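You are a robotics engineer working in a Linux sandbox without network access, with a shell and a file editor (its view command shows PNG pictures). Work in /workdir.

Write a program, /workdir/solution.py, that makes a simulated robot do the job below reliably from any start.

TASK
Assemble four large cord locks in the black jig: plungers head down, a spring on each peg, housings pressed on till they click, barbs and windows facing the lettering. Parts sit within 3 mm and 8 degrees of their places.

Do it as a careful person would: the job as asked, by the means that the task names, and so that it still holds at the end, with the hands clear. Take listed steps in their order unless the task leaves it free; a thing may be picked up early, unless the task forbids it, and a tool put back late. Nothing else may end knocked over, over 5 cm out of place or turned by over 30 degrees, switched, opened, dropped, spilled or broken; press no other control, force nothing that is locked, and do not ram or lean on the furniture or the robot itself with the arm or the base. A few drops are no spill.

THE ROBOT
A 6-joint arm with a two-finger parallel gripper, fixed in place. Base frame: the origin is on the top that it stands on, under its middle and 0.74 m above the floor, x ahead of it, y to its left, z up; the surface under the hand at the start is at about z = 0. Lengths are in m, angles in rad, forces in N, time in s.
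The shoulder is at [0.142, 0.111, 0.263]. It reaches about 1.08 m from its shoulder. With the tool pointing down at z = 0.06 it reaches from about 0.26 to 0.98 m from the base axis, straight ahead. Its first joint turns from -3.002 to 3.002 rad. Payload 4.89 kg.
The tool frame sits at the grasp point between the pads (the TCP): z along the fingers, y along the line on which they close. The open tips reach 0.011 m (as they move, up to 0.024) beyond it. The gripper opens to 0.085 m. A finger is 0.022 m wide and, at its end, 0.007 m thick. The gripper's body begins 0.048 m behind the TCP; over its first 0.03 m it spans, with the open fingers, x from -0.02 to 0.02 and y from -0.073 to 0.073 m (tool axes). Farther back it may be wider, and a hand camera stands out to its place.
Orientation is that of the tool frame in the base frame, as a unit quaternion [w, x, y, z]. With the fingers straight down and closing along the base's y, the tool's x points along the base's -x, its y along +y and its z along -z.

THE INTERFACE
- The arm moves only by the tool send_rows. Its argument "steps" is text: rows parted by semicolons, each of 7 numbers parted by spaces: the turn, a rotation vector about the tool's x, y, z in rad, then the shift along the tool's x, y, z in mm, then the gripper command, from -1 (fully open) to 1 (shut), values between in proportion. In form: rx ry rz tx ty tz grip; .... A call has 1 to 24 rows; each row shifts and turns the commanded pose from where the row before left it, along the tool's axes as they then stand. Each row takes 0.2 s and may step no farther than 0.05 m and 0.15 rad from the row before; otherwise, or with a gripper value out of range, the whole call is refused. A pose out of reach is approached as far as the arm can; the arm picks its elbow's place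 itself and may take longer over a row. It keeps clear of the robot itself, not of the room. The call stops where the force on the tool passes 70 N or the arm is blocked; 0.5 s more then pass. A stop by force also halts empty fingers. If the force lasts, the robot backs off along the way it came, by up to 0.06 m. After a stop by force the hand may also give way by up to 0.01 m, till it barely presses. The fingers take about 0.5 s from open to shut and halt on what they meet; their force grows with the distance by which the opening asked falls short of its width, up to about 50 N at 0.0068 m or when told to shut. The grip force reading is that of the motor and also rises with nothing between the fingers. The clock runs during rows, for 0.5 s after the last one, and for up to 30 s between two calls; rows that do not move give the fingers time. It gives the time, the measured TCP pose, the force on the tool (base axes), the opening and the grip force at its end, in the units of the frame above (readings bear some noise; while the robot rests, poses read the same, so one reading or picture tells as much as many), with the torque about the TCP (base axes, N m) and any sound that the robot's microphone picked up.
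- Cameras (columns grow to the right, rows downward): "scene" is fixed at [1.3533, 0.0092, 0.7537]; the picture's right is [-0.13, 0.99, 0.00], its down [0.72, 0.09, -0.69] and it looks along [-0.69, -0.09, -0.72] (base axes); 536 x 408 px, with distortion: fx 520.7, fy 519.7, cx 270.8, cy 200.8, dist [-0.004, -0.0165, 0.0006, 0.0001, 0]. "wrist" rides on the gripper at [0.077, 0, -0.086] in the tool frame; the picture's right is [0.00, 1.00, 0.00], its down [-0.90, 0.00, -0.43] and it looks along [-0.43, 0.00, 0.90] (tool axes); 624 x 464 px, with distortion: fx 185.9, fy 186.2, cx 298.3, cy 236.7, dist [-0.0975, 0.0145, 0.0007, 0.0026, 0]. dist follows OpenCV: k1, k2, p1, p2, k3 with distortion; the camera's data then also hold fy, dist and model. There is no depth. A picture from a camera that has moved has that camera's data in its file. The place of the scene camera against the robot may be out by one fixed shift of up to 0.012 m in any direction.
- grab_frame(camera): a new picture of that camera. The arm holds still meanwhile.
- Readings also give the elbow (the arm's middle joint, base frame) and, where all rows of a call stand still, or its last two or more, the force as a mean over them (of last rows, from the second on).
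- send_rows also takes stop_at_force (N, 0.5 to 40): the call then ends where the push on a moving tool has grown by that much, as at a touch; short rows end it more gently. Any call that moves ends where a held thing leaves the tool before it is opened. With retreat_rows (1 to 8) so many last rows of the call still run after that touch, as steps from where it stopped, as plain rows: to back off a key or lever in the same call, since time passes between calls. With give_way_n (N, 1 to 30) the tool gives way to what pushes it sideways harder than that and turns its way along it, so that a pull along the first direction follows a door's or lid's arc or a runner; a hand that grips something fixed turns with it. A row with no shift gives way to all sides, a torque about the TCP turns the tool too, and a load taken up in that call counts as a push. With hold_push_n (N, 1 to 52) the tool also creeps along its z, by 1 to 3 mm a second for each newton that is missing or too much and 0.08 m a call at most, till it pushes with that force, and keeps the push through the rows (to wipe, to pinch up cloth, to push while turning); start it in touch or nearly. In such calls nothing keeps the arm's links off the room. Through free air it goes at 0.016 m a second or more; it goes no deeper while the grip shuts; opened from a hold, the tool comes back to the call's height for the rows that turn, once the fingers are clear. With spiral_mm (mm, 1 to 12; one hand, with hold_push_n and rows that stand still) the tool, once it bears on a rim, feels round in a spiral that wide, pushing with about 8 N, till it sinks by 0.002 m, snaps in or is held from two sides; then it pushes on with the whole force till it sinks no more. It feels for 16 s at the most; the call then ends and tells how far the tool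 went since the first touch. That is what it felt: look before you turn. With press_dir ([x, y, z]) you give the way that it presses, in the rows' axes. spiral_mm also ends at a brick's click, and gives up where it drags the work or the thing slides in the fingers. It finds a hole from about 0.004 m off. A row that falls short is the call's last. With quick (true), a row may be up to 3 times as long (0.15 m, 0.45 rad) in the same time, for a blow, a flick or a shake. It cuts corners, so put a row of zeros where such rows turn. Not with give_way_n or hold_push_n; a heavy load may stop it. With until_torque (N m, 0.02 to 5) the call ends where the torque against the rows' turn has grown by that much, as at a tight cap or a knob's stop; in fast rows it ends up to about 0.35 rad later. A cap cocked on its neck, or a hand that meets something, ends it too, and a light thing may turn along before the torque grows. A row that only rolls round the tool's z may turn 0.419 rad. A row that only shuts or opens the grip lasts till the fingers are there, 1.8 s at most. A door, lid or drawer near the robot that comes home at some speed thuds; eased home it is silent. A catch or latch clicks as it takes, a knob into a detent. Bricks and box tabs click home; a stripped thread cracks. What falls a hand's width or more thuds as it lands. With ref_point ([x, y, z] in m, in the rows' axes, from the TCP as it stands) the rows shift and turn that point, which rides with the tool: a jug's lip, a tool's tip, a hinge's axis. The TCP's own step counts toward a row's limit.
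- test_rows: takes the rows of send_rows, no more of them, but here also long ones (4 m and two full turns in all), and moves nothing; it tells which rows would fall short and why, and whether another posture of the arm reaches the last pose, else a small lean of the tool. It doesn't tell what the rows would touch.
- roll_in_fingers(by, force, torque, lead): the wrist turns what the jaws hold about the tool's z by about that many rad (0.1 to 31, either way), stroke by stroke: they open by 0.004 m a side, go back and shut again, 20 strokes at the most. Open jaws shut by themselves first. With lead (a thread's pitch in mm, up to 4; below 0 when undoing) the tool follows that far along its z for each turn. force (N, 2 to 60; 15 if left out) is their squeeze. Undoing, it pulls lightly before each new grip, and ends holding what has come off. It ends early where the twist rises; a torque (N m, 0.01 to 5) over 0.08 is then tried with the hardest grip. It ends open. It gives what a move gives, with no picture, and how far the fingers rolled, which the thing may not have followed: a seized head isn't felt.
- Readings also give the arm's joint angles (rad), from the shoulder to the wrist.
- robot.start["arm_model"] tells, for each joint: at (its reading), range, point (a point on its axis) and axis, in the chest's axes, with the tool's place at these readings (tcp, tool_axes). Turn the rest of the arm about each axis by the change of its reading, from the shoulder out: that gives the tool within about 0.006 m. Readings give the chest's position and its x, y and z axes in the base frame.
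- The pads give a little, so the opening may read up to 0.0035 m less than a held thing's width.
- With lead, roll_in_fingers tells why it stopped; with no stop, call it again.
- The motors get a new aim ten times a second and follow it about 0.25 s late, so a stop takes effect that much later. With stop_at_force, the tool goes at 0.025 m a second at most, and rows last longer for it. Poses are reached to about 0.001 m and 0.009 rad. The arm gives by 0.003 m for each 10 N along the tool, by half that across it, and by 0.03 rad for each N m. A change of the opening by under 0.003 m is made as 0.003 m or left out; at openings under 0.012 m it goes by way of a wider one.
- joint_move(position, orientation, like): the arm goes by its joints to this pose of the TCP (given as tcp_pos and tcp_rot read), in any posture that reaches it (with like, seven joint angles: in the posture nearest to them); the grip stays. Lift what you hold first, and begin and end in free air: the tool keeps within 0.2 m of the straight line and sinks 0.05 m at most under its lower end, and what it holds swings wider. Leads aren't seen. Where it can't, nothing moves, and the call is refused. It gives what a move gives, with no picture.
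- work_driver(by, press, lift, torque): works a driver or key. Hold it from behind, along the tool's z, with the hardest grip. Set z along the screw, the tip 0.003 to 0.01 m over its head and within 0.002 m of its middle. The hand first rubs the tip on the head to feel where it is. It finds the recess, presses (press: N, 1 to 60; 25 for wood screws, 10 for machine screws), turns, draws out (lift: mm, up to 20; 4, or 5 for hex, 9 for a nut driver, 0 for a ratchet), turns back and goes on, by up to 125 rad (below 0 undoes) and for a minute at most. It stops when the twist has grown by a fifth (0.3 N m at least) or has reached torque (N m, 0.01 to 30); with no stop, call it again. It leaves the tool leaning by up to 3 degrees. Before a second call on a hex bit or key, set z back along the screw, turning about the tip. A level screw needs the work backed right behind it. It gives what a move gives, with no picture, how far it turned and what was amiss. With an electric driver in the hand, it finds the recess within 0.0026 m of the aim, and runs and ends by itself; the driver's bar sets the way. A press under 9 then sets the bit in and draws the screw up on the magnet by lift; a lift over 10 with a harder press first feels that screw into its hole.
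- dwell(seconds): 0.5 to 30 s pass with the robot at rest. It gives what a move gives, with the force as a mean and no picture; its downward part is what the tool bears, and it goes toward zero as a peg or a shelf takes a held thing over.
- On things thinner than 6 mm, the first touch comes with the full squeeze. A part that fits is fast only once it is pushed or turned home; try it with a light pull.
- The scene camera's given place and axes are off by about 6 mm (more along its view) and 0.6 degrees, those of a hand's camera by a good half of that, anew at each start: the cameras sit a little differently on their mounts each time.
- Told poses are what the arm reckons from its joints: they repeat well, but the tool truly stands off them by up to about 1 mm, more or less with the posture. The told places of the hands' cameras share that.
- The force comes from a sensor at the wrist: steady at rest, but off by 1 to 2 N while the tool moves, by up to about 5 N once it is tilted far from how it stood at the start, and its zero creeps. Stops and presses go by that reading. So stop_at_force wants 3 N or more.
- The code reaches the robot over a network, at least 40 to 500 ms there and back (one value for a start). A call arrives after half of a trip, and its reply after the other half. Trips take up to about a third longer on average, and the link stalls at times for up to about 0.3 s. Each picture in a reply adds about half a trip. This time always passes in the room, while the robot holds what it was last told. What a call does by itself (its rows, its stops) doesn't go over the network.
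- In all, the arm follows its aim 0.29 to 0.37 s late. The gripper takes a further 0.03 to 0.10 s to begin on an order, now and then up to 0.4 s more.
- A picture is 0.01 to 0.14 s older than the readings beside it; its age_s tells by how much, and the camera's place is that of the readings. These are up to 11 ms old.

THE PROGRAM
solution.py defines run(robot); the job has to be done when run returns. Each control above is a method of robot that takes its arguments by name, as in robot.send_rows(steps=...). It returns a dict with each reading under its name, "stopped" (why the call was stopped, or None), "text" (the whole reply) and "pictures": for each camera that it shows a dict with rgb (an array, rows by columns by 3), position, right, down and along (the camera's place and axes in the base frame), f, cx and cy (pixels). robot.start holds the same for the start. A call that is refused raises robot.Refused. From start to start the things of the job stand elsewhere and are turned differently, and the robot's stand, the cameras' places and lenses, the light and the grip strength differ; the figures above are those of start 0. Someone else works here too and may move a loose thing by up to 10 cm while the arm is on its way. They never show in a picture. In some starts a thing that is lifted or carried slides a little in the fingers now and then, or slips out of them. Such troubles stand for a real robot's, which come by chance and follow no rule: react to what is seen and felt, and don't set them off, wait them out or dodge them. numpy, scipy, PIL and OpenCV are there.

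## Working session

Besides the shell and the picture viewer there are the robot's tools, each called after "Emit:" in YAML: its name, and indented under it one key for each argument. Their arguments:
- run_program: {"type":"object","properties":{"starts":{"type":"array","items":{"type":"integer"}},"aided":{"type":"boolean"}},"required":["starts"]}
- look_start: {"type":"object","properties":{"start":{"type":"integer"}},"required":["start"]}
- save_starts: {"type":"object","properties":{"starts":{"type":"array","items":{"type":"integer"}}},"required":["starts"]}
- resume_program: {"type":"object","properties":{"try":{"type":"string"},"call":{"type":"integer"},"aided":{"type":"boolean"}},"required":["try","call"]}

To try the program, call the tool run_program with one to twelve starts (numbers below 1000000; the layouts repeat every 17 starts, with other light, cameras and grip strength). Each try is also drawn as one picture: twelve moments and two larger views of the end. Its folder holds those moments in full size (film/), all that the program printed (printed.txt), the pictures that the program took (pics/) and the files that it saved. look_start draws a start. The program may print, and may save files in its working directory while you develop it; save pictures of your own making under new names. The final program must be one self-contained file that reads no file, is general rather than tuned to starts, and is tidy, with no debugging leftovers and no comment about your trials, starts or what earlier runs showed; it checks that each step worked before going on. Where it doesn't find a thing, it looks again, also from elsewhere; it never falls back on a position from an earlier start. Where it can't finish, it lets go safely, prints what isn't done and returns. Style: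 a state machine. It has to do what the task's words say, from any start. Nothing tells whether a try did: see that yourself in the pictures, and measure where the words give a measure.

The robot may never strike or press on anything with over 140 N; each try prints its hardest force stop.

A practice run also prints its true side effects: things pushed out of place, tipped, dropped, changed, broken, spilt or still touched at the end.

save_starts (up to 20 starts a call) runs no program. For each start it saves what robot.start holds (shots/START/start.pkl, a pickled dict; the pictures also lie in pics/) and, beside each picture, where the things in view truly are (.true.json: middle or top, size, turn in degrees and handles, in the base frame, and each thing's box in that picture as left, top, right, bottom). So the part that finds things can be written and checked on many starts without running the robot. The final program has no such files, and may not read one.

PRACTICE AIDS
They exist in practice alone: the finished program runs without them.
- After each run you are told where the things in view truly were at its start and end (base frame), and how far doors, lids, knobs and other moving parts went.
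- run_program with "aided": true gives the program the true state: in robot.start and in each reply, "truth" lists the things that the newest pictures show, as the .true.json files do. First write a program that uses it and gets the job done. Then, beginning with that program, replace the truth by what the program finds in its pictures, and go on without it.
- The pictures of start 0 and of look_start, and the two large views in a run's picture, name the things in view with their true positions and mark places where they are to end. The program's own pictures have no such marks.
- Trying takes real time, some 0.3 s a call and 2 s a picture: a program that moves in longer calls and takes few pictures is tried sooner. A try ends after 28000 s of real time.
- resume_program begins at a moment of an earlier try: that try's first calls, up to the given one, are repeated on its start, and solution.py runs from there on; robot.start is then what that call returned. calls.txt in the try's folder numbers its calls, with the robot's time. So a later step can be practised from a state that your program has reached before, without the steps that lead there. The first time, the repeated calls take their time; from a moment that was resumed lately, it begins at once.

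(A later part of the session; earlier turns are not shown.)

```bash
cd /workdir && sed -n 1,173p runs/042_start113/log.txt | cut -c1-200
```

```text
   0    0 == find_jig None None
  10   12 == calibrate None None
  41   68 jig [564.2 430.1 0.0 | -134.9 0.0 0.0] mount [-0.8 1.1 -2.3 | -0.2 0.1 0.0] [('s', 0.9), ('s', 0.9), ('s', 0.9), ('s', 0.9), ('h', 0.8), ('h', 0.79), ('h', 0.81), ('h', 0.78), ('p', 0.6), ('
  48  112 insp plunger [485.7 260.1 10.5 | -171.0 0.0 0.0] 0.70 lead 1.8 gr 0 no truth
  48  112 == fit 0 plunger
  48  112 pick w6.5 o18.5 tilt 0 camz 0.00 held [0.0 0.0 27.5 | 0.0 0.0 180.0] under 13.7
  51  119    there True 0.76 [0.05 0.21 0.01]
  69  151 seated plunger True [0.2 0.5 0.1 | -0.2 -0.2 1.2] 0.66 lead 1.8 no truth
  75  160 insp plunger [574.8 515.6 11.0 | -135.8 0.0 0.0] 0.68 lead 2.1 gr 0 no truth
  75  160 == fit 1 plunger
  75  160 pick w6.5 o18.5 tilt 0 camz 0.00 held [0.0 0.0 27.5 | 0.0 0.0 180.0] under 14.3
  78  168    there True 0.72 [-0.35 -0.09  0.01]
  95  196 seated plunger True [-0.1 -0.2 -0.0 | 0.1 0.2 -2.5] 0.68 lead 2.9 no truth
 101  206 insp plunger [488.3 436.4 10.9 | 60.4 0.0 0.0] 0.71 lead 2.0 gr 0 no truth
 101  206 == fit 2 plunger
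 101  206 pick w6.5 o18.5 tilt 0 camz 0.00 held [0.0 0.0 27.5 | 0.0 0.0 180.0] under 14.2
 105  217    there True 0.78 [0.39 0.17 0.01]
 115  241    feel left 5.8 under 34.3 xy [0.38 0.36] F [-0.4 -0.7  0.7] 
 128  258 seated plunger True [0.1 0.1 0.4 | 0.3 0.8 1.2] 0.69 lead 2.0 no truth
 138  278 insp plunger [443.6 700.2 10.8 | -160.4 0.0 0.0] 0.75 lead 2.4 gr 0 no truth
 138  278 == fit 3 plunger
 138  278 pick w6.5 o18.5 tilt 0 camz 0.00 held [0.0 0.0 27.5 | 0.0 0.0 180.0] under 14.0
 141  284    there True 0.73 [-0.01  0.26  0.01]
 163  323 seated plunger True [-0.3 -0.3 -0.0 | -0.1 0.2 -3.0] 0.71 lead 3.0 no truth
 169  330 insp spring [387.5 457.7 23.0 | 141.3 0.0 0.0] 0.90 lead 3.0 gr 14 no truth
 169  330 == fit 0 spring
 169  330 pick w4.3 o16.3 tilt 0 camz 0.00 held [0.0 0.0 25.2 | 180.0 0.0 180.0] under 24.0
 190  374    feel left 4.0 under 47.4 xy [0.04 0.07] F [-0.3 -0.1  0.5] 
 192  377 seated spring True [0.0 0.0 0.0 | 180.0 0.0 0.0] 0.00 lead 3.0 no truth
 199  384 insp spring [411.1 487.6 23.0 | 141.3 0.0 0.0] 0.90 lead 3.0 gr 14 no truth
 199  384 == fit 1 spring
 199  384 pick w4.3 o16.3 tilt 0 camz 0.00 held [0.0 0.0 25.2 | 180.0 0.0 180.0] under 24.0
 206  400    STOP stopped in row 6: the held thing left the tool; the commanded pose is now the measured one [] w 0.0 None
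 206  400 !! fit: the part has slipped from the fingers
 206  400 == recover 1 spring
 211  406 == survey 1 spring
 229  433 [('s', 0.9, 435, 516), ('s', 0.9, 459, 546), ('h', 0.78, 554, 667), ('h', 0.8, 467, 323), ('h', 0.8, 653, 353), ('h', 0.78, 483, 605), ('h', 0.6, 466, 325), ('s', 0.5, 433, 513), ('s', 0.4, 
 236  458 insp spring [434.9 516.9 23.0 | 141.3 0.0 0.0] 0.90 lead 3.0 gr 14 no truth
 236  458 == fit 1 spring
 236  458 pick w4.3 o16.3 tilt 0 camz 0.00 held [0.0 0.0 25.2 | 180.0 0.0 180.0] under 24.0
 249  488    feel left 3.0 under 41.1 xy [0.13 0.1 ] F [-0.4 -0.4  0.4] 
 257  500    feel left 3.9 under 47.4 xy [0.33 0.41] F [0.3 0.  0.1] 
 259  502 seated spring True [0.0 0.0 0.0 | 180.0 0.0 0.0] 0.00 lead 3.0 no truth
 266  510 insp spring [458.7 546.7 23.0 | 141.3 0.0 0.0] 0.90 lead 3.0 gr 14 no truth
 266  510 == fit 2 spring
 266  510 pick w4.3 o16.3 tilt 0 camz 0.00 held [0.0 0.0 25.2 | 180.0 0.0 180.0] under 24.0
 275  534    feel left 2.6 under 41.3 xy [0.33 0.26] F [0.2 0.  0.2] 
 283  546    feel left 3.8 under 47.3 xy [-0.07  0.56] F [-0.1 -0.1  0.3] 
 285  548 seated spring True [0.0 0.0 0.0 | 180.0 0.0 0.0] 0.00 lead 3.0 no truth
 298  575 insp NONE for spring [649.1 515.4 5.8 | 75.0 30.2 0.0] 0.40
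 298  575 == survey 3 None
 331  634 [('h', 0.8, 554, 667), ('h', 0.82, 653, 352), ('h', 0.79, 483, 605), ('h', 0.76, 467, 323), ('s', 0.58, 433, 514), ('s', 0.41, 597, 197)]
 338  665 insp spring [433.3 514.0 16.2 | 163.4 90.0 0.0] 0.70 lead 3.0 gr 14 no truth
 338  665 == move 3 spring
 338  665 pick w4.3 o16.3 tilt 0 camz 0.00 held [16.2 -0.0 23.0 | 0.0 -90.0 0.0] under 15.0
 344  686    feel left 2.8 under 14.3 xy [0.46 0.4 ] F [-0.5 -0.3 -0.3] 
 349  700    feel left 5.8 under 0.6 xy [-0.05  0.18] F [-0.4  0.   0.2] 
 360  719 insp spring [370.9 572.1 2.2 | 79.8 90.0 0.0] 0.80 lead 3.0 gr 0 no truth
 360  719 == fit 3 spring
 360  719 pick w4.3 o16.3 tilt 45 camz -0.71 held [6.4 0.0 26.5 | 0.0 -45.0 180.0] under 0.5
 365  732    feel left 2.8 under 0.3 xy [-0.31  0.09] F [0.5 0.6 2.8] 
 371  747    feel left 14.1 under 39.8 xy [ 0.11 -0.14] F [-1.5  0.1 -0.7] 
 376  756    feel left 3.5 under 29.2 xy [0.13 0.04] F [-1.2  0.  -0.8] 
 389  778 seated spring False [0.0 0.0 0.0 | -90.0 0.0 0.0] 0.00 lead 3.0 no truth
 389  778 == take_off 3 spring
 389  778 !! take_off: the spring does not sit as it should
 389  778 == recover 3 spring
 391  781 == survey 3 spring
 432  850 [('h', 0.8, 554, 668), ('h', 0.55, 484, 607), ('h', 0.82, 467, 323), ('h', 0.64, 653, 351), ('s', 0.7, 514, 388), ('s', 0.31, 478, 617), ('s', 0.31, 470, 613), ('s', 0.28, 477, 602), ('s', 0
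 432  850 == clear 3 spring
 438  882 insp spring [513.8 387.5 24.2 | 49.5 90.0 0.0] 0.77 lead 3.0 gr 22 no truth
 438  882 == move 3 spring
 438  882 pick w18.0 o30.0 tilt 0 camz 0.00 held [-9.2 0.0 22.5 | -90.0 -90.0 0.0] under 22.7
 442  894    feel left 14.7 under 38.2 xy [0.47 0.2 ] F [-0.9 -0.1 -1.2] 
 442  894 !! move: something is in the way of the fingers
 442  894 == recover 3 spring
 444  896 == survey 3 spring
 485  968 [('h', 0.79, 554, 667), ('h', 0.56, 484, 607), ('h', 0.83, 467, 323), ('h', 0.83, 652, 352), ('s', 0.6, 514, 388), ('s', 0.31, 478, 617), ('s', 0.3, 470, 607), ('s', 0.28, 477, 602), ('s', 0
 485  968 == clear 3 spring
 491 1000 insp spring [513.9 387.4 24.2 | 48.3 90.0 0.0] 0.75 lead 3.0 gr 22 no truth
 491 1000 == move 3 spring
 491 1000 pick w4.3 o16.3 tilt 0 camz 0.00 held [13.2 0.0 23.6 | 0.0 -90.0 0.0] under 23.6
 495 1015    feel left 7.9 under 31.6 xy [-0.32 -0.34] F [-1.3  0.  -1. ] 
 495 1015 !! move: something is in the way of the fingers
 495 1015 == recover 3 spring
 497 1017 == survey 3 spring
 538 1087 [('h', 0.8, 554, 667), ('h', 0.75, 484, 605), ('h', 0.81, 652, 352), ('h', 0.83, 467, 323), ('s', 0.73, 514, 388), ('s', 0.7, 510, 432)]
 538 1087 == clear 3 spring
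 544 1118 insp spring [513.4 387.7 24.2 | 46.8 90.0 0.0] 0.78 lead 3.0 gr 22 no truth
 551 1134 seated plunger True [0.3 0.4 0.2 | 0.7 0.4 1.3] 0.68 lead 2.2 no truth
 559 1153 insp spring [510.6 431.5 2.2 | 141.2 90.0 0.0] 0.76 lead 2.2 gr 0 no truth
 559 1153 == fit 3 spring
 559 1153 pick w4.3 o16.3 tilt 55 camz 0.82 held [-6.9 0.0 26.9 | -180.0 -35.0 -180.0] under 0.4
 565 1172    feel left 2.6 under 0.1 xy [0.28 0.09] F [-0.5  0.7  2.2] 
 572 1190    feel left 3.0 under 31.2 xy [ 0.51 -0.15] F [-0.6  0.6  1.6] 
 581 1207    feel left 4.0 under 47.5 xy [0.01 0.3 ] F [-0.8  0.4  0.4] 
 583 1209 seated spring True [0.0 0.0 0.0 | 90.0 0.0 0.0] 0.00 lead 2.2 no truth
 590 1221 insp housing [467.1 322.4 7.1 | -40.1 0.0 90.0] 0.90 lead 1.5 gr 0 no truth
 590 1221 == move 0 housing
 590 1221 pick w43.2 o55.2 tilt 35 camz -0.57 held [5.0 0.0 18.5 | -90.0 0.0 -125.0] under 0.8
 594 1232    there True 0.83 [-0.35 -0.17  0.01]
 597 1240    feel left 2.7 under 0.2 xy [ 0.33 -0.19] F [-1.5 -0.8 -1.2] 
 605 1260    feel left 6.4 under 0.3 xy [0.65 0.45] F [-0.5  1.2  3.7] 
 615 1275 insp housing [373.9 364.6 13.6 | -20.5 0.0 0.0] 0.75 lead 2.8 gr 0 no truth
 615 1275 == fit 0 housing
 615 1275 pick w13.7 o25.7 tilt 0 camz 0.00 held [0.0 0.0 18.1 | 0.0 0.0 180.0] under 7.6
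 619 1286    there True 0.79 [-0.26 -0.16  0.01]
 641 1328 seated housing True [-0.6 -0.1 0.2 | -0.2 0.0 0.0] 0.79 lead 2.9 no truth
 641 1328 == press 0 housing
 646 1338    feel left 4.1 under 51.9 xy [0.14 0.17] F [-1.1 -0.1 -0.4] 
 647 1341    push 20 under 50.0 [-4.6 -3.6 19.6] snap
 657 1356 seated housing True [-0.2 0.1 -1.0 | 0.1 0.0 0.2] 0.83 lead 2.8 no truth
 663 1367 insp housing [652.4 352.3 11.5 | 46.6 -1.2 125.5] 0.80 lead 1.7 gr 0 no truth
 663 1367 == move 1 housing
 663 1367 pick w43.2 o55.2 tilt 1 camz -0.00 held [6.5 0.0 17.5 | 90.0 0.0 -54.5] under 6.4
 666 1375    there True 0.88 [-0.18  0.23  0.02]
 674 1400    feel left 4.8 under 0.8 xy [-0.22  0.47] F [-1.3 -0.2 -1.4] 
 688 1425 insp housing [475.8 440.5 7.1 | -140.6 0.0 90.0] 0.89 lead 0.6 gr 0 no truth
 688 1425 == move 1 housing
 688 1425 pick w43.2 o55.2 tilt 55 camz 0.82 held [-6.5 -0.0 17.5 | 90.0 0.0 -145.0] under 0.8
 691 1432    there True 0.89 [-0.17 -0.18  0.01]
 695 1442    feel left 2.8 under 0.2 xy [-0.52 -0.02] F [-0.4  0.4  2.2] 
 703 1462    feel left 5.4 under 0.7 xy [0.29 0.27] F [-0.8 -0.6  0.1] 
 714 1480 insp housing [491.3 455.4 14.0 | 79.6 0.0 0.0] 0.87 lead 2.9 gr 0 no truth
 714 1480 == fit 1 housing
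 714 1480 pick w13.7 o25.7 tilt 0 camz 0.00 held [0.0 0.0 18.1 | 0.0 0.0 180.0] under 8.0
 718 1489    there True 0.87 [0.05 0.47 0.01]
 731 1519    feel left 2.2 under 33.2 xy [ 0.21 -0.12] F [-1.1 -0.5 -0.4] 
 741 1530 seated housing True [0.3 0.3 0.2 | 0.2 -0.0 -0.5] 0.79 lead 2.8 no truth
 741 1530 == press 1 housing
 746 1540    feel left 4.1 under 51.9 xy [0.73 0.21] F [-1.3 -0.4 -0.4] 
 747 1543    push 20 under 50.0 [-4.6 -3.8 20.6] snap
 757 1558 seated housing True [-0.0 0.6 -1.0 | -0.0 0.2 0.1] 0.82 lead 2.8 no truth
 763 1568 insp housing [554.0 667.0 7.1 | -113.8 0.0 90.0] 0.90 lead 1.5 gr 0 no truth
 763 1568 == move 2 housing
 763 1568 pick w43.2 o55.2 tilt 55 camz 0.82 held [-6.5 0.0 17.5 | 90.0 0.0 -145.0] under 0.8
 767 1578    there True 0.88 [ 0.14 -0.16 -0.  ]
 770 1585    feel left 2.5 under -0.1 xy [0.02 0.27] F [-0.6 -0.5  1.6] 
 777 1604    feel left 5.4 under 0.5 xy [0.53 0.5 ] F [-1.7 -0.9 -2.1] 
 788 1622 insp housing [545.6 724.3 13.8 | 180.0 0.0 0.0] 0.77 lead 2.7 gr 0 no truth
 788 1622 == fit 2 housing
 788 1622 pick w13.7 o25.7 tilt 0 camz 0.00 held [0.0 0.0 18.1 | 0.0 0.0 180.0] under 7.8
 791 1631    there True 0.85 [0.14 0.31 0.01]
 805 1662    feel left 5.1 under 35.5 xy [ 0.19 -0.08] F [-1.1 -0.4 -1.3] 
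 815 1674 seated housing True [0.4 -0.0 -0.1 | -0.1 0.1 -0.1] 0.79 lead 2.8 no truth
 815 1674 == press 2 housing
 824 1690    feel left 4.2 under 52.0 xy [-0.07  0.26] F [-1.8 -0.2 -1.1] 
 825 1693    push 20 under 50.6 [-5.8 -3.9 21.5] snap
 835 1707 seated housing True [-0.1 0.4 -1.2 | 0.1 0.1 0.0] 0.81 lead 2.8 no truth
 841 1718 insp housing [483.3 604.8 7.1 | 147.7 0.0 90.0] 0.86 lead 1.5 gr 0 no truth
 841 1718 == move 3 housing
 841 1718 pick w43.2 o55.2 tilt 35 camz -0.57 held [5.0 0.0 18.5 | -90.0 0.0 -125.0] under 0.8
 844 1725    there True 0.94 [ 0.22  0.64 -0.  ]
 848 1734    feel left 2.6 under 0.0 xy [-0.07 -0.35] F [-0.7  0.2  1.8] 
 859 1760    feel left 6.9 under 0.4 xy [-0.15  0.14] F [-2.3  0.1 -1.6] 
 870 1777 insp housing [486.6 663.3 13.9 | -139.7 0.0 0.0] 0.82 lead 2.3 gr 0 no truth
 870 1777 == fit 3 housing
 870 1777 pick w13.7 o25.7 tilt 0 camz 0.00 held [0.0 0.0 18.1 | 0.0 0.0 180.0] under 7.9
 873 1782    there True 0.85 [-0.05  0.03  0.01]
 887 1814    feel left 1.9 under 32.9 xy [0.26 0.25] F [-1.2 -0.4 -0.8] 
 897 1825 seated housing True [-0.5 0.3 0.3 | -0.1 0.0 0.5] 0.82 lead 2.8 no truth
 897 1825 == press 3 housing
 902 1835    feel left 4.2 under 52.0 xy [0.51 0.3 ] F [-0.9 -0.4 -0.6] 
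 903 1838    push 20 under 49.9 [-4.4 -2.8 20.9] snap
 913 1853 seated housing True [-0.3 0.1 -1.1 | 0.2 0.4 1.1] 0.82 lead 2.8 no truth
 913 1853 == review 3 housing
 919 1861 seated housing True [-0.3 0.0 -1.0 | 0.1 0.2 0.3] 0.84 lead 2.8 no truth
 925 1868 seated housing True [0.1 0.6 -1.0 | -0.4 0.1 -0.1] 0.80 lead 2.8 no truth
 931 1875 seated housing True [0.0 0.4 -1.2 | 0.1 0.1 0.5] 0.81 lead 2.8 no truth
 937 1882 seated housing True [-0.3 -0.0 -1.1 | -0.3 0.3 0.8] 0.82 lead 2.9 no truth
 937 1882 == finish 3 housing
 941 1887 !! clicked 4 setbacks 4 cpu 210
 941 1887 !! calls 941 pics 240 t 1887
```

```bash
cd /workdir && cat src/j_job.py src/i_hands.py
```

```text
# ---------------------------------------------------------------- the job

class State(Enum):
    FIND_JIG = auto()
    CALIBRATE = auto()
    SURVEY = auto()
    CHOOSE = auto()
    CLEAR = auto()
    INSPECT = auto()
    MOVE = auto()
    DRAG = auto()
    FIT = auto()
    CHECK = auto()
    TAKE_OFF = auto()
    PRESS = auto()
    STRAIGHTEN = auto()
    REVIEW = auto()
    RECOVER = auto()
    FINISH = auto()


class Job:
    """The state machine. Each state has a method of its name that does its step and gives the next state."""
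    MOST_STEPS, MOST_SETBACKS, MOST_VAIN_SURVEYS, MOST_SQUEEZES, MOST_DRAGS = 360, 30, 4, 4, 10

    def __init__(self, robot):
        self.worker = Worker(robot)
        self.arm, self.bench = self.worker.arm, self.worker.bench
        self.troubles = (Setback, robot.Refused)
        self.calibrated = self.reviewed = False
        self.lock = self.part = self.plan = None
        self.visits = []
        self.setbacks = self.vain_surveys = self.moves = self.drags = 0

    def run(self):
        state = State.FIND_JIG
        for _ in range(self.MOST_STEPS):
            if state is State.FINISH:
                break
            try:
                state = getattr(self, state.name.lower())()
            except self.troubles as trouble:
                print(f"{state.name.lower()}: {trouble}")
                self.setbacks += 1
                state = State.RECOVER if self.setbacks <= self.MOST_SETBACKS else State.FINISH
        self.finish()

    def find_jig(self):
        if self.worker.seek_jig():
            return State.CALIBRATE
        print("The jig was not found.")
        return State.FINISH

    def calibrate(self):
        """Maps the table, and measures the jig together with the camera's place on the hand."""
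        worker, jig = self.worker, self.bench.jig
        views = worker.overview(wide=False)
        worker.map_obstacles(views)
        close = worker.jig_views()
        worker.calibrate_on(views + close, (10, 8, 6, 4, 3, 2, 1.5))
        for _ in range(2):
            worker.map_table(views)
            worker.calibrate_on(views + close, (3, 2, 1.5, 1, 1))
        worker.note_fixtures(views)
        jig.pose = jig.pose @ shift(slot_offset(jig, close))
        if lettering_contrast(jig, close) < 0:
            jig.pose = jig.pose @ turn(EZ * np.pi)
        self.calibrated = True
        return State.CHOOSE

    def survey(self):
        """Maps the table anew, with close views of doubtful locks. After vain surveys it looks harder."""
        worker = self.worker
        views = worker.overview(wide=self.vain_surveys % 2 == 1)
        views += worker.lock_views([lock for lock in self.bench.locks if lock.doubtful or self.vain_surveys > 1])
        if self.vain_surveys > 2:
            worker.fixtures = 0.0
        if self.vain_surveys > 3:
            worker.fixed_bulk = False
        worker.thorough = self.vain_surveys > 1
        worker.map_table(views)
        return State.CHOOSE

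    def promise(self, part):
        """A find counts for less the more often it was looked at, and if it lies far from the jig."""
        visits = sum(apart(part.place, place) < 0.015 for place in self.visits)
        return part.merit - 0.15 * visits - max(0.0, apart(part.place, self.bench.jig.place) - 0.3)

    def choose(self):
        """Doubts are settled first. Then come all plungers, then all springs, then all housings."""
        bench = self.bench
        locks = [lock for lock in bench.locks if not lock.done and not lock.given_up]
        if not locks:
            return State.FINISH if self.reviewed else State.REVIEW
        lock = self.lock = min(locks, key=lambda lock: (not lock.doubtful, bool(lock.lacking), len(lock.parts)))
        if lock.clicked:
            return State.CHECK
        parts = sorted((part for part in bench.loose if not part.passed_over), key=self.promise, reverse=True)
        in_the_way = [part for part in parts if self.promise(part) > 0.1 and bench.lies_on(lock, part)]
        if in_the_way:
            self.part, lock.doubtful = in_the_way[0], True
            return State.CLEAR
        if lock.doubtful:
            return State.CHECK
        if not lock.lacking:
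            return State.PRESS
        shape = lock.lacking[0]
        wanted = ([part for part in parts if part.shape is shape]
                  + [part for part in parts if SPRING not in (shape, part.shape) and part.merit < SURE])
        if wanted:
            self.part = wanted[0]
            return State.INSPECT
        self.vain_surveys += 1
        if self.vain_surveys <= self.MOST_VAIN_SURVEYS:
            return State.SURVEY
        print(f"No further {shape.name} was found that could be taken.")
        lock.given_up = True
        return State.CHOOSE

    def look_at_part(self):
        """Looks closely at the chosen part. What stays unclear there is passed over till the next survey."""
        expected = self.part
        self.visits.append(expected.place)
        self.part = self.worker.inspect(expected)
        if self.part is None and expected.merit > SURE:
            raise Setback(f"the {expected.shape.name} is not where it was seen")
        for part in self.bench.loose:
            if part.merit < SURE and apart(part.place, expected.place) < SAME_PLACE:
                part.passed_over = True
        return self.part

    def plan_removal(self, may_drag):
        """Plans to carry the chosen part to a free spot, or else to drag it. Gives the state for that, or None."""
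        self.plan = self.bench.plan_move(self.part)
        if self.plan:
            return State.MOVE
        self.plan = may_drag and self.drags < self.MOST_DRAGS and self.bench.plan_drag(self.part)
        return State.DRAG if self.plan else None

    def clear(self):
        """Plans to remove a part that is in the way. What proves to be nothing no longer bars the lock."""
        bench, part = self.bench, self.look_at_part()
        removal = part and self.plan_removal(may_drag=bench.lies_on(self.lock, part))
        if removal:
            for other in bench.loose:
                other.passed_over = False
            return removal
        if part:
            part.passed_over = True
        else:
            bench.loose = [other for other in bench.loose if other.merit > LIKELY or not bench.lies_on(self.lock, other)]
        return State.CHOOSE

    def inspect(self):
        """Looks closely at the chosen part, and plans how to handle it."""
        bench, part = self.bench, self.look_at_part()
        if part is None or part.shape is not self.lock.lacking[0]:
            return State.CHOOSE
        self.plan = bench.plan_fitting(part, bench.seat(self.lock, part.shape))
        if self.plan:
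            return State.FIT
        removal = self.plan_removal(may_drag=self.vain_surveys > 0)
        if removal:
            return removal
        part.passed_over = True
        neighbours = [other for other in bench.loose
                      if apart(other.place, part.place) < 0.06 and not other.passed_over and not bench.on_pin(other)]
        self.part = min(neighbours, key=lambda other: apart(other.place, part.place), default=None)
        return State.CLEAR if self.part else State.CHOOSE

    def move(self):
        """Sets the part down on a free spot, upright if that can be."""
        self.moves += 1
        if self.moves % 5 == 0:
            raise Setback("moving parts about does not help")
        grasp, target = self.plan
        self.worker.pick(self.part, grasp)
        self.worker.set_down(target)
        wanted = not self.lock.doubtful and self.part.shape in self.lock.lacking[:1]
        return State.INSPECT if wanted else State.CHOOSE

    def drag(self):
        """Draws a part out of a place where the fingers cannot get round it."""
        self.drags += 1
        self.worker.drag(self.part, *self.plan)
        return State.CHOOSE

    def fit(self):
        """Puts the part on the lock. Once it has been over its seat it may be there, whatever goes wrong."""
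        (grasp, target), lock = self.plan, self.lock
        self.moves = 0
        self.worker.pick(self.part, grasp)
        snaps = self.arm.snaps
        try:
            self.worker.seat(target)
        finally:
            if apart((self.arm.pose @ grasp.held)[:3, 3], target[:3, 3]) < 0.03:
                lock.parts.append(Thing(self.part.shape, target))
                lock.doubtful = True
                lock.clicked = self.part.shape is HOUSING and self.arm.snaps > snaps
        return State.CHOOSE

    def check(self):
        """Makes sure that the top part of the lock sits in its place, the right way round."""
        lock = self.lock
        if lock.parts:
            top = lock.parts[-1]
            seat = self.bench.seat(lock, top.shape)
            if not self.worker.sits_well(top, seat):
                leans = top.shape is HOUSING and top.seen_within(seat, 5 * MM, 1.4 * SLOT_PLAY)
                return State.STRAIGHTEN if lock.clicked or leans and not lock.squeezes else State.TAKE_OFF
        lock.doubtful, self.vain_surveys = False, 0
        return State.TAKE_OFF if lock.vain_presses == 2 and not lock.clicked else State.CHOOSE

    def take_off(self):
        """Plans to take the top part off the lock again; if it was not seen there, it has to be sought."""
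        bench, part = self.bench, self.lock.parts.pop()
        self.lock.doubtful, self.lock.vain_presses = True, 0
        part.ground = bench.ground_under(part)
        self.part, self.plan = part, part.agreement > 0.4 and bench.plan_move(part)
        if not self.plan:
            raise Setback(f"the {part.shape.name} does not sit as it should")
        bench.loose.append(part)
        return State.MOVE

    def press(self):
        """Presses the housing home."""
        lock = self.lock
        lock.clicked = self.worker.press(self.bench.seat(lock, HOUSING))
        lock.doubtful = True
        lock.vain_presses += not lock.clicked
        return State.CHOOSE

    def straighten(self):
        """Stands a lock upright that has tipped within the play of its slot."""
        lock = self.lock
        lock.squeezes += 1
        lock.given_up = lock.squeezes > self.MOST_SQUEEZES
        if not lock.given_up:
            self.worker.straighten(self.bench.seat(lock, HOUSING))
        return State.CHOOSE

    def review(self):
        """Has the finished locks checked once more, since later work may have touched them."""
        self.reviewed = True
        for lock in self.bench.locks:
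            lock.doubtful |= lock.clicked
        return State.CHOOSE

    def recover(self):
        self.worker.free_hand()
        return State.SURVEY if self.calibrated else State.FIND_JIG

    def finish(self):
        for step in (self.worker.free_hand, self.worker.let_go):
            try:
                step()
            except self.troubles as trouble:
                print(f"finish: {trouble}")
        for number, lock in enumerate(self.bench.locks, 1):
            if not lock.clicked:
                print(f"Not done: lock {number} lacks {', '.join(shape.name for shape in lock.lacking) or 'the click'}.")
            elif lock.doubtful:
                print(f"Not done: lock {number} was not seen to stand straight.")


def run(robot):
    Job(robot).run()
# ---------------------------------------------------------------- handling the parts

OVERHANG = 0.016


class Worker(Scout):
    """Picks parts up, sets them down and fits them."""

    def __init__(self, robot):
        super().__init__(robot)
        self.load = None

    def check_load(self):
        part, grasp = self.load
        if not -2 * MM < self.arm.width - grasp.width < 1.6 * MM:
            raise Setback(f"the {part.shape.name} is not in the fingers as it should be")

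    def still_there(self, part):
        view = self.snap()
        seen = fit_pose(part.shape, part.pose, [view], spread_of(3, 0.2, 1, 8), boxes=self.bench.boxes())
        return seen.agreement > 0.25 and np.linalg.norm(seen.place - part.place) < 2.5 * MM

    def feel_ground(self, part, tool):
        """Lowers the fingers onto what the part rests on. Gives how much higher that is than thought."""
        arm = self.arm
        touched = arm.feel(raised(tool, part.ground - 2.5 * MM - underside(tool, arm.opening)), 3)
        excess = underside(arm.pose, arm.opening) - part.ground if touched else 0.0
        if excess > 1.8 * MM:
            raise Setback("the fingers do not reach the ground")
        return excess

    def pick(self, part, grasp):
        arm, tool = self.arm, grasp.tool(part.pose)
        hover = nudge(tool, np.r_[grasp.away * 0.035, 0, 0, 0])
        arm.set_opening(grasp.opening)
        self.travel(hover)
        if part.shape is not SPRING and not self.still_there(part):
            raise Setback(f"the {part.shape.name} has moved")
        self.bench.failed_picks.append(tool)
        if not arm.settle(hover) or arm.feel(tool, 4, stride=2 * MM) > 1.5 * MM:
            raise Setback("something is in the way of the fingers")
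        if underside(tool, grasp.width) < part.ground + 2 * MM:
            tool = raised(tool, self.feel_ground(part, tool))
            if part.shape is not SPRING:  # a spring would roll under fingertips that stand off the ground
                arm.settle(tool)
        miss = gap(arm.pose, tool)[:3] @ tool[:3, :3]
        grasp.held = shift(miss[0], 0, miss[2]) @ grasp.held
        arm.set_opening(0.0)
        self.load = part, grasp
        self.check_load()
        self.bench.loose.remove(part)
        arm.stride = arm.LOADED_STRIDE
        arm.move(raised(arm.aim, 0.02))
        self.check_load()
        self.bench.failed_picks.pop()

    def carry_to(self, tool):
        self.travel(tool, OVERHANG)
        self.check_load()

    def release(self):
        arm, (_, grasp) = self.arm, self.load
        arm.set_opening(grasp.opening)
        self.load, arm.stride = None, arm.FREE_STRIDE
        arm.back_off(EZ, 0.04)

    def set_down(self, target, leeway=0.012):
        """Lowers the held part till it touches, and lets go if that is within the leeway above the table."""
        arm, (part, grasp) = self.arm, self.load
        tool = grasp.tool(target)
        self.bench.used_spots = np.r_[self.bench.used_spots, [target[:3, 3]]]
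        self.carry_to(raised(tool, 0.035))
        left = arm.feel(raised(tool, 6 * MM), 3, stride=2 * MM)
        self.check_load()
        if left + 6 * MM > leeway:
            self.bench.spots = self.bench.spots[apart(self.bench.spots, target[:3, 3]) > 0.08]
            raise Setback("the free spot is taken")
        if not left:
            arm.feel(raised(tool, -5 * MM), 3)
        self.check_load()
        self.release()
        part.pose, part.ground, part.merit, part.passed_over = target, 0.0, 0.8, False
        self.bench.loose.append(part)

    def drag(self, part, tool, way):
        """Presses lightly on a part's top with shut fingers, and draws it along."""
        arm = self.arm
        arm.set_opening(0.0)
        self.travel(raised(tool, 0.03))
        if not 0 < arm.feel(raised(tool, -4 * MM), 3, stride=1.5 * MM) < 9 * MM:
            raise Setback(f"the {part.shape.name} is not felt where it was seen")
        arm.push(4, way)
        arm.back_off(EZ, 0.04)
        part.pose, part.merit = shift(*way) @ part.pose, SURE

    def seat(self, target):
        """Lowers the held part into its place, feeling around for it where it stops short."""
        arm, (part, grasp) = self.arm, self.load
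        shape, tool = part.shape, grasp.tool(target)
        self.carry_to(raised(tool, shape.entry + 8 * MM))
        for offset in shape.search:
            goal = shift(*target[:3, :2] @ offset * MM) @ tool
            if not arm.settle(raised(goal, shape.entry)):
                raise Setback("stopped above the jig")
            left = arm.feel(raised(goal, -2 * MM), shape.seat_force, stride=1.25 * MM)
            self.check_load()
            if left - 2 * MM < shape.seat_play:
                self.release()
                return
        raise Setback(f"the {shape.name} does not go in")

    def sits_well(self, part, seat):
        """Whether a part is in its seat. A spring is felt for; the others are measured, and must face the lettering."""
        if part.shape is SPRING:
            excess = self.touch_top(part)
            self.arm.back_off(EZ, 0.03)
            return abs(excess) < 3 * MM
        views, boxes, foot = [], self.bench.jig.boxes(), shift(0, 0, SLOT_FLOOR - seat[2, 3])
        guesses = [seat @ foot @ turn(EX * lean) @ inverse(foot) for lean in (0, SLOT_PLAY, -SLOT_PLAY)]
        for leans in part.shape.looks:
            views += self.views_around(seat, leans)
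            fits = [fit_pose(part.shape, guess, views, spread_of(2, 2, 8, 8), (4, 3, 2, 1.5, 1, 1), boxes) for guess in guesses]
            seen = max(fits, key=lambda fit: fit.agreement)
            if read_marks(seen, views, boxes) > 1.2 and seen.agreement > 0.4:
                break
        part.pose, part.agreement = seen.pose, seen.agreement
        return part.seen_within(seat, 2.2 * MM, 6 * DEG)

    def touch_top(self, part):
        """Feels down on a part with shut fingers. Gives how much higher than its top they stop."""
        arm, top = self.arm, part.place[2] + part.shape.half[2]
        tool = tool_pose(np.r_[part.place[:2], top + tip_reach(0)], self.handy_yaw(self.bench.jig.pose))
        arm.set_opening(0.0)
        self.travel(raised(tool, 0.028))
        if not arm.feel(raised(tool, 0.012), 4, stride=4 * MM):
            arm.settle(raised(tool, 8 * MM))
            arm.feel(raised(tool, -4 * MM), 3)
        return underside(arm.pose, 0.0) - top

    def press(self, seat):
        """Presses on the housing in this seat, harder and harder, till it clicks."""
        arm, before = self.arm, self.arm.snaps
        if abs(self.touch_top(Thing(HOUSING, seat))) < 3 * MM:
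            for force in (20, 32, 44, 52, 52):
                if arm.snaps == before:
                    arm.push(force)
            arm.ease_off()
        arm.back_off(EZ, 0.04)
        return arm.snaps > before

    def straighten(self, seat):
        """Shuts the fingers on the housing in this seat, so that its lock stands upright, and opens them again."""
        arm, thickness = self.arm, 2 * HOUSING.half[1]
        tool = tool_pose(seat[:3, 3] + EZ * (tip_reach(thickness) - 4 * MM), self.handy_yaw(seat))
        arm.set_opening(thickness + 0.02)
        self.travel(raised(tool, 0.035))
        if not arm.settle(raised(tool, 0.024)) or arm.feel(tool, 4, stride=2 * MM) > 1.5 * MM:
            raise Setback("something is in the way of the fingers")
        for opening in (0.0, thickness + 0.02):
            arm.set_opening(opening)
        arm.back_off(EZ, 0.04)

    def free_hand(self):
        """Gets the hand clear and empty; what it still holds is set down on the table."""
        arm = self.arm
        if self.load and (self.load[0] in self.bench.loose or arm.width < 2 * MM):
            self.release()
        arm.back_off(EZ, max(0.005, TRAVEL_HEIGHT + OVERHANG - underside(arm.aim, arm.opening)))
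        if self.load:
            part, grasp = self.load
            grasp.width, grasp.opening = arm.width, arm.width + 12 * MM
            rest = min(part.shape.rests(), key=lambda rest: slant(-grasp.tool(rest)[:3, 2])
                       + (not stands_clear(grasp.tool(rest), grasp.width, -2 * MM)))
            target = self.bench.free_place(Thing(part.shape, arm.pose @ grasp.held), grasp, rest)
            self.set_down(part.pose if target is None else target, leeway=0.03)

    def let_go(self):
        """Lowers what the hand holds till it touches, opens, and draws back."""
        if self.load:
            self.arm.feel(raised(self.arm.aim, -underside(self.arm.aim, self.arm.opening)), 3, stride=2 * MM)
            self.release()
        self.arm.back_off(EZ, 0.08)
```

```bash
cd /workdir && ls runs/042_start113 runs/042_start113/film; ls runs/042_start113/pics | head -5; ls runs/042_start113/pics | wc -l; cat dev/lib.py; cat dev/log.py; cat dev/rec.py; cat mk.sh
```

```text
runs/042_start113:
calls.txt
data.pkl
film
film.png
log.txt
pics
printed.txt
solution.py

runs/042_start113/film:
00_0s.png
01_45s.png
02_119s.png
03_191s.png
04_314s.png
05_433s.png
06_662s.png
07_876s.png
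08_1112s.png
09_1371s.png
10_1602s.png
11_1887s.png
000_scene.json
000_scene.png
000_wrist.json
000_wrist.png
002_wrist.json
484
import glob,pickle,json,sys,time
for f in sorted(glob.glob('/workdir/src/*.py')): exec(compile(open(f).read(),f,'exec'))
def loadpic(f):
    d=json.load(open(f[:-4]+'.json')); d={k:(np.array(v) if isinstance(v,list) else v) for k,v in d.items()}
    d['rgb']=cv2.imread(f)[:,:,::-1].copy(); return d
def tile(ims,cols,out='/tmp/m.png'):
    ims=[np.clip(i,0,255).astype(np.uint8) for i in ims]; ims=[i if i.ndim==3 else np.dstack([i]*3) for i in ims]
    h=max(i.shape[0] for i in ims);w=max(i.shape[1] for i in ims)
    ims=[cv2.copyMakeBorder(i,0,h-i.shape[0],0,w-i.shape[1],0) for i in ims]
    while len(ims)%cols: ims.append(ims[0]*0)
    cv2.imwrite(out,np.vstack([np.hstack(ims[i:i+cols]) for i in range(0,len(ims),cols)])[:,:,::-1])
np.set_printoptions(precision=2,suppress=True,linewidth=160)
def he0():
    m=Mount(); x=np.load('/workdir/dev/he0.npy'); m.correct(np.r_[x[3:],x[:3]]); return m
def pv(f,m,op=0.085): return View(pickle.load(open(f,'rb'))['pictures']['wrist'],m,op)
def overlay(view,items,size=300,pad=8,boxes=(),center=None,gamma=1):
    E=[find_edges(view,s,p,0.0015,boxes) for s,p in items]
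    uv=np.vstack([view.project(e.points) for e in E]) if center is None else view.project(center)
    if len(uv)==0: return np.zeros((size,size,3),np.uint8)
    lo=np.clip(uv.min(0)-pad,0,None);hi=np.minimum(uv.max(0)+pad,view.rgb.shape[1::-1]);sc=size/max((hi-lo).max(),1)
    M=np.array([[sc,0,-lo[0]*sc],[0,sc,-lo[1]*sc]])
    im=cv2.warpAffine((255*(view.rgb/255)**gamma).astype(np.uint8),M,tuple(np.maximum(((hi-lo)*sc).astype(int),1).tolist()),flags=cv2.INTER_CUBIC)
    for e in E:
        for p,q,w in zip(view.project(e.points),view.project(e.points+e.offset[:,None]*e.outward),e.weight):
            a=tuple(((p-lo)*sc).round().astype(int).tolist());b=tuple(((q-lo)*sc).round().astype(int).tolist())
            if w>.2: cv2.line(im,a,b,(255,0,255),1)
            cv2.circle(im,a,1,(0,255,0) if w>.2 else (255,0,0),-1)
    return im
def show(p): return '[%s | %s]'%(' '.join('%.2f'%v for v in p[:3,3]/MM),' '.join('%.1f'%v for v in Rotation.from_matrix(p[:3,:3]).as_euler('ZYX',degrees=True)))
STARTS=(0,1,3,6,9,11,13,14,15)
def dataset(s):
    d=pickle.load(open(f'/workdir/runs/008_start{s}/data.pkl','rb')); m=Mount()
    return d,m,{x['name']:View(x['pic'],m,0.085) for x in d['shots']}
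def shots(run):
    return {x['name']:x for x in pickle.load(open(glob.glob(f'/workdir/runs/{run}*/data.pkl')[0],'rb'))}
def crop(x,c=(298,290),r=70,sc=4):
    im=x['pic']['rgb'] if isinstance(x,dict) else x
    im=np.asarray(im)[max(c[1]-r,0):c[1]+r,max(c[0]-r,0):c[0]+r]
    return cv2.resize(im,None,fx=sc,fy=sc,interpolation=cv2.INTER_CUBIC)
def drawbox(im,view,box,sc=1,col=(0,255,0),off=(0,0)):
    import itertools
    C=np.array(list(itertools.product((-1,1),repeat=3)))
    for a in C:
        for b in C:
            if np.abs(a-b).sum()==2 and tuple(a)<tuple(b):
                uv=view.project(carry(box.pose,np.linspace(a,b,12)*box.half)); uv=uv[uv[:,0]>-900]
                if len(uv)>1: cv2.polylines(im,[(((uv-off)+.5)*sc).astype(np.int32)],False,col,1)
def truthparts(d):
    out=[]
    for t in d['truth']:
        if t['name']=='large lock plunger' and t['tilt']==0: out.append((PLUNGER,on_table(*t['centre'][:2],t['yaw']*DEG,.01075)))
        if t['name']=='large lock housing' and t['tilt']==90 and t['centre'][2]<.0075: out.append((HOUSING,on_table(*t['centre'][:2],t['yaw']*DEG,.007)@turn(EX*np.pi/2)))
    return out
def calibrated(s):
    import os
    d,m,V=dataset(s); f=f'/workdir/dev/cal{s}.pkl'
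    if os.path.exists(f): m.offset,jig=pickle.load(open(f,'rb')); return d,m,V,jig
    cv=[V[k] for k in ('c0','c1','c2','c3','c4','c5')]
    plan=Plan(d['jig'],(-.17,-.08),(.17,.08),2*MM)
    sc,p=find_block(JIG,plan,cv[:3],heading(d['jig'])+np.arange(-8,9,2)*DEG)
    things=[[JIG,p,spread_of(10,.2,.05,5)]]
    calibrate(m,things,cv+[V['s1'],V['s2']],(8,6,4,3,2,1.5,1.5,1,1))
    things+=[[sh,p,spread_of(3,.2,1,5)] for sh,p in truthparts(d)]
    calibrate(m,things,list(V.values()),(3,2,1.5,1,1,1))
    pickle.dump((m.offset,things[0][1]),open(f,'wb')); return d,m,V,things[0][1]
def load(run):
    d=pickle.load(open(glob.glob(f'/workdir/runs/{run}/data.pkl')[0],'rb')); m=Mount(); m.offset=d['mount']
    if glob.glob(f'/workdir/runs/{run}/cal.pkl'): m.offset,d['jig']=pickle.load(open(f'/workdir/runs/{run}/cal.pkl','rb'))
    for x in d['shots']: x['view']=View(x['pic'],m,x['read']['gripper_width'])
    d['m']=m; T={}
    for x in d['shots']:
        if x['name'] in('high','over','jig'):
            for t in x['truth'] or []: T[(t['name'],tuple(t['centre']))]=t
    d['truth']=list(T.values()); return d
def vs(d,*names): return [x['view'] for x in d['shots'] if x['name'] in names]
class FakeRobot:
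    def __init__(s,d): s.start=d['start']
def scout(d):
    sc=Scout(FakeRobot(d)); sc.mount=d['m']; sc.area=d['area']; sc.bench.jig=Thing(JIG,d['jig'])
    sc.bench.walls=[Box(p,-h,h) for p,h in d['walls']]; return sc
def judge(th,truth):
    T=[t for t in truth if t['name'] in('large lock plunger','large lock housing')]
    t=min(T,key=lambda t:np.linalg.norm(th.place-t['centre'])); c=carry(th.pose,[0,0,.0016 if th.shape is PLUNGER else 0])
    tilt=np.degrees(np.arccos(np.clip(th.pose[2,2],-1,1)))
    ok=th.shape.name in t['name'] and np.linalg.norm(c-t['centre'])<.0025 and min(abs(tilt-t['tilt']),abs(180-tilt-t['tilt']) if th.shape is HOUSING else 99)<7
    return ok,'%s %.2f(%.2f) d%s tilt %.0f/%d %s'%(th.shape.name[0].upper(),th.merit,th.agreement,np.round((c-t['centre'])/MM,1),tilt,t['tilt'],t['name'][11]),np.linalg.norm(c-t['centre'])
def vcrop(v,c,r=.03,size=200,gain=1):
    uv=v.project(np.array([c,c+v.pose[:3,0]*r])); k=np.linalg.norm(uv[1]-uv[0]); sc=size/2/k
    M=np.array([[sc,0,size/2-uv[0,0]*sc],[0,sc,size/2-uv[0,1]*sc]]); return cv2.warpAffine(v.rgb*gain,M,(size,size),flags=cv2.INTER_CUBIC)
def groups(d):
    g={}
    for x in d['shots']: g.setdefault(x['name'],[]).append(x)
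    return g
def springs_of(d):
    T={}
    for x in d['shots']:
        if x['name']=='after':
            for t in x['truth']:
                if t['name']=='large lock spring': T[tuple(np.round(t['centre'],2))]=t
    return list(T.values())
def topmap(sc,V,extra=(),out='/tmp/m.png'):
    b=sc.bench; plan=sc.table_plan(1*MM); P=plan.at(0)
    im=np.dstack([np.nan_to_num(mosaic(V,'light',P)[1])]*3); im=np.clip(im/np.percentile(im,97),0,1)**.6*255; im=np.ascontiguousarray(im.astype(np.uint8))
    def px(p): q=(carry(inverse(plan.pose),p)[...,:2]-plan.low)/plan.pitch; return q
    for p,q in zip(b.clutter,px(b.clutter)): cv2.circle(im,(int(q[0]),int(q[1])),1,(255,0,0) if p[2]>.02 else (255,255,0),-1)
    for q in px(b.spots): cv2.circle(im,(int(q[0]),int(q[1])),1,(0,255,0),-1)
    for p,col in extra:
        q=px(p); cv2.circle(im,(int(q[0]),int(q[1])),4,col,-1)
    cv2.imwrite(out,im[:,:,::-1])
def _wrap(cls,name,before=None,after=None):
    f=getattr(cls,name)
    def g(self,*a,**k):
        if before: before(self,*a,**k)
        r=f(self,*a,**k)
        if after: after(self,r,*a,**k)
        return r
    setattr(cls,name,g)
G={}
def say(*a): print('%4d %4.0f'%(G['R'].calls,G['R'].last['t']),*a,file=G['log'],flush=True)
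def near(kind,p):
    T=[t for t in G['R'].truth or [] if t['name']=='large lock '+kind]
    if not T: return 'no truth'
    t=min(T,key=lambda t:np.linalg.norm(p-t['centre'])); return 'true %s y%d t%d d%s'%(np.round(np.array(t['centre'])*1000).astype(int),t['yaw'],t['tilt'],np.round((t['centre']-p)/MM,1))
def mid(shape,pose): return carry(pose,[0,0,.0016 if shape is PLUNGER else 0])
for n in [s.name.lower() for s in State]:
    _wrap(Job,n,before=lambda j,n=n:(setattr(G['R'],'tag','%s%d'%(n,G['R'].calls)),say('==',n,j.lock and j.bench.locks.index(j.lock),j.part and j.part.shape.name) if n not in('choose','inspect','check') else 0))
_wrap(Job,'calibrate',after=lambda j,r:say('jig',show(j.bench.jig.pose),'mount',show(j.worker.mount.offset),[(p.shape.name[0],round(float(p.merit),2)) for p in j.bench.loose]))
_wrap(Job,'calibrate',after=lambda j,r:setattr(G['R'],'ready',True))
_wrap(Job,'survey',after=lambda j,r:say([(p.shape.name[0],round(float(p.merit),2),*np.round(p.place[:2]/MM).astype(int).tolist()) for p in j.bench.loose]))
_wrap(Scout,'inspect',after=lambda w,p,_:say('insp',p.shape.name,show(p.pose),'%.2f'%p.merit,'lead %.1f'%G.get('lead',0),'gr %.0f'%(p.ground/MM),near(p.shape.name,mid(p.shape,p.pose))) if p else say('insp NONE for',_.shape.name,show(_.pose),'%.2f'%_.merit))
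_rm=read_marks
def read_marks(*a): G['lead']=_rm(*a); return G['lead']
_fp=fit_pose
def fit_pose(*a,**k): G['fit']=_fp(*a,**k); return G['fit']
def _gr(w,p,g):
    t=g.tool(p.pose); say('pick w%.1f o%.1f'%(g.width/MM,g.opening/MM),'tilt %.0f'%(slant(-t[:3,2])/DEG),'camz %.2f'%t[2,0],'held',show(g.held),'under %.1f'%(underside(t,g.width)/MM))
def _inhand(w,tag):
    if not G['R'].truth: return
    p,g=w.load; G['R'].tag='hand_'+tag; v=w.snap(); G['R'].shots[-1].update(held=g.held.copy(),kind=p.shape.name); pose=w.arm.pose@g.held
    say('  ',tag,'w %.1f'%(w.arm.width/MM),show(pose),near(p.shape.name,mid(p.shape,pose)))
_wrap(Worker,'pick',before=_gr,after=lambda w,r,p,g:_inhand(w,'lifted'))
_wrap(Worker,'carry_to',after=lambda w,r,t:_inhand(w,'carried'))
_wrap(Worker,'still_there',after=lambda w,r,p:say('   there',r,'%.2f'%G['fit'].agreement,(G['fit'].place-p.place)/MM))
_wrap(Arm,'feel',after=lambda a,r,goal,*x,**k:say('   feel left %.1f'%(r/MM),'under %.1f'%(underside(a.pose,max(a.opening,round(a.width,3)))/MM),'xy',gap(goal,a.pose)[:2]/MM,'F',a.force,a.reading.get('heard') or '') if r else 0)
_wrap(Arm,'push',after=lambda a,r,f,*w:say('   push',f,'under %.1f'%(underside(a.pose,0)/MM),a.force,a.reading.get('heard')))
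_wrap(Arm,'follow',after=lambda a,r,*x,**k:say('   STOP',a.reading['stopped'],[l for l in a.reading['text'].split('\n') if 'reach' in l],'w %.1f'%(a.width/MM),a.reading.get('heard')) if not r and ('stop_at_force' not in k or 'force on the tool chang' not in str(a.reading['stopped'])) else (say('   heard',a.reading['heard']) if a.reading.get('heard') else 0))
_wrap(Worker,'sits_well',after=lambda w,r,p,seat:say('seated',p.shape.name,r,show(inverse(seat)@p.pose),'%.2f'%p.agreement,'lead %.1f'%G['lead'],near(p.shape.name,mid(p.shape,p.pose))))
_print=print
def print(*a,**k):
    if 'file' not in k: say('!!',*a)
    _print(*a,**k)
def run(robot):
    R=G['R']=Rec(robot); G['log']=open('log.txt','w'); job=Job(R); job.MOST_SETBACKS=SETBACKS; t=time.process_time()
    try: job.run()
    finally:
        b=job.bench; print('clicked',sum(l.clicked for l in b.locks),'setbacks',job.setbacks,'cpu %d'%(time.process_time()-t))
        print('calls',R.calls,'pics',len(R.shots),'t %d'%R.last['t']); R.save(mount=job.worker.mount.offset,jig=b.jig and b.jig.pose,area=job.worker.area,walls=[(w.pose,w.half) for w in b.walls],start={k:v for k,v in robot.start.items() if k!='pictures'})
SETBACKS=14


# ---- development recorder
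import pickle, time, warnings; warnings.simplefilter("ignore")
np.set_printoptions(precision=2,suppress=True,linewidth=170)
def show(p): return '[%s | %s]'%(' '.join('%.1f'%v for v in p[:3,3]/MM),' '.join('%.1f'%v for v in Rotation.from_matrix(p[:3,:3]).as_euler('ZYX',degrees=True)))
MAXCALLS=2200
class Rec:
    def __init__(s,robot):
        s.r=robot; s.start=robot.start; s.Refused=robot.Refused; s.shots=[]; s.tag=''; s.last=robot.start; s.truth=robot.start.get('truth'); s.calls=0; s.known=[]; s.ready=False
    def send_rows(s,**k):
        if s.calls>MAXCALLS: raise RuntimeError('call cap')
        s.last=s.r.send_rows(**k); s.calls+=1; return s.last
    def grab_frame(s,**k):
        r=s.r.grab_frame(**k); s.truth=r.get('truth'); s.calls+=1
        s.shots.append(dict(name=s.tag,pic=r['pictures'][k['camera']],truth=s.truth,call=s.calls,read={a:b for a,b in s.last.items() if a not in('truth','pictures','text')}))
        for t in s.truth or []:
            if not any(n==t['name'] and np.linalg.norm(np.subtract(c,t['centre']))<.004 for n,c in s.known):
                if s.ready and not s.tag.startswith('hand') and (t['centre'][2]<.026 or 'lock' not in t['name']): say('NEW',t['name'],t['centre'],t.get('yaw'),t.get('tilt'))
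                s.known.append((t['name'],t['centre']))
        return r
    def __getattr__(s,n): return getattr(s.r,n)
    def save(s,**extra): pickle.dump(dict(shots=s.shots,**extra),open('data.pkl','wb'))
#!/bin/bash
cd /workdir; if [ "$1" = final ]; then cat src/*.py > solution.py; else cat src/*.py dev/rec.py dev/log.py $1 > solution.py; fi; python -c "import solution" && wc -l solution.py
```

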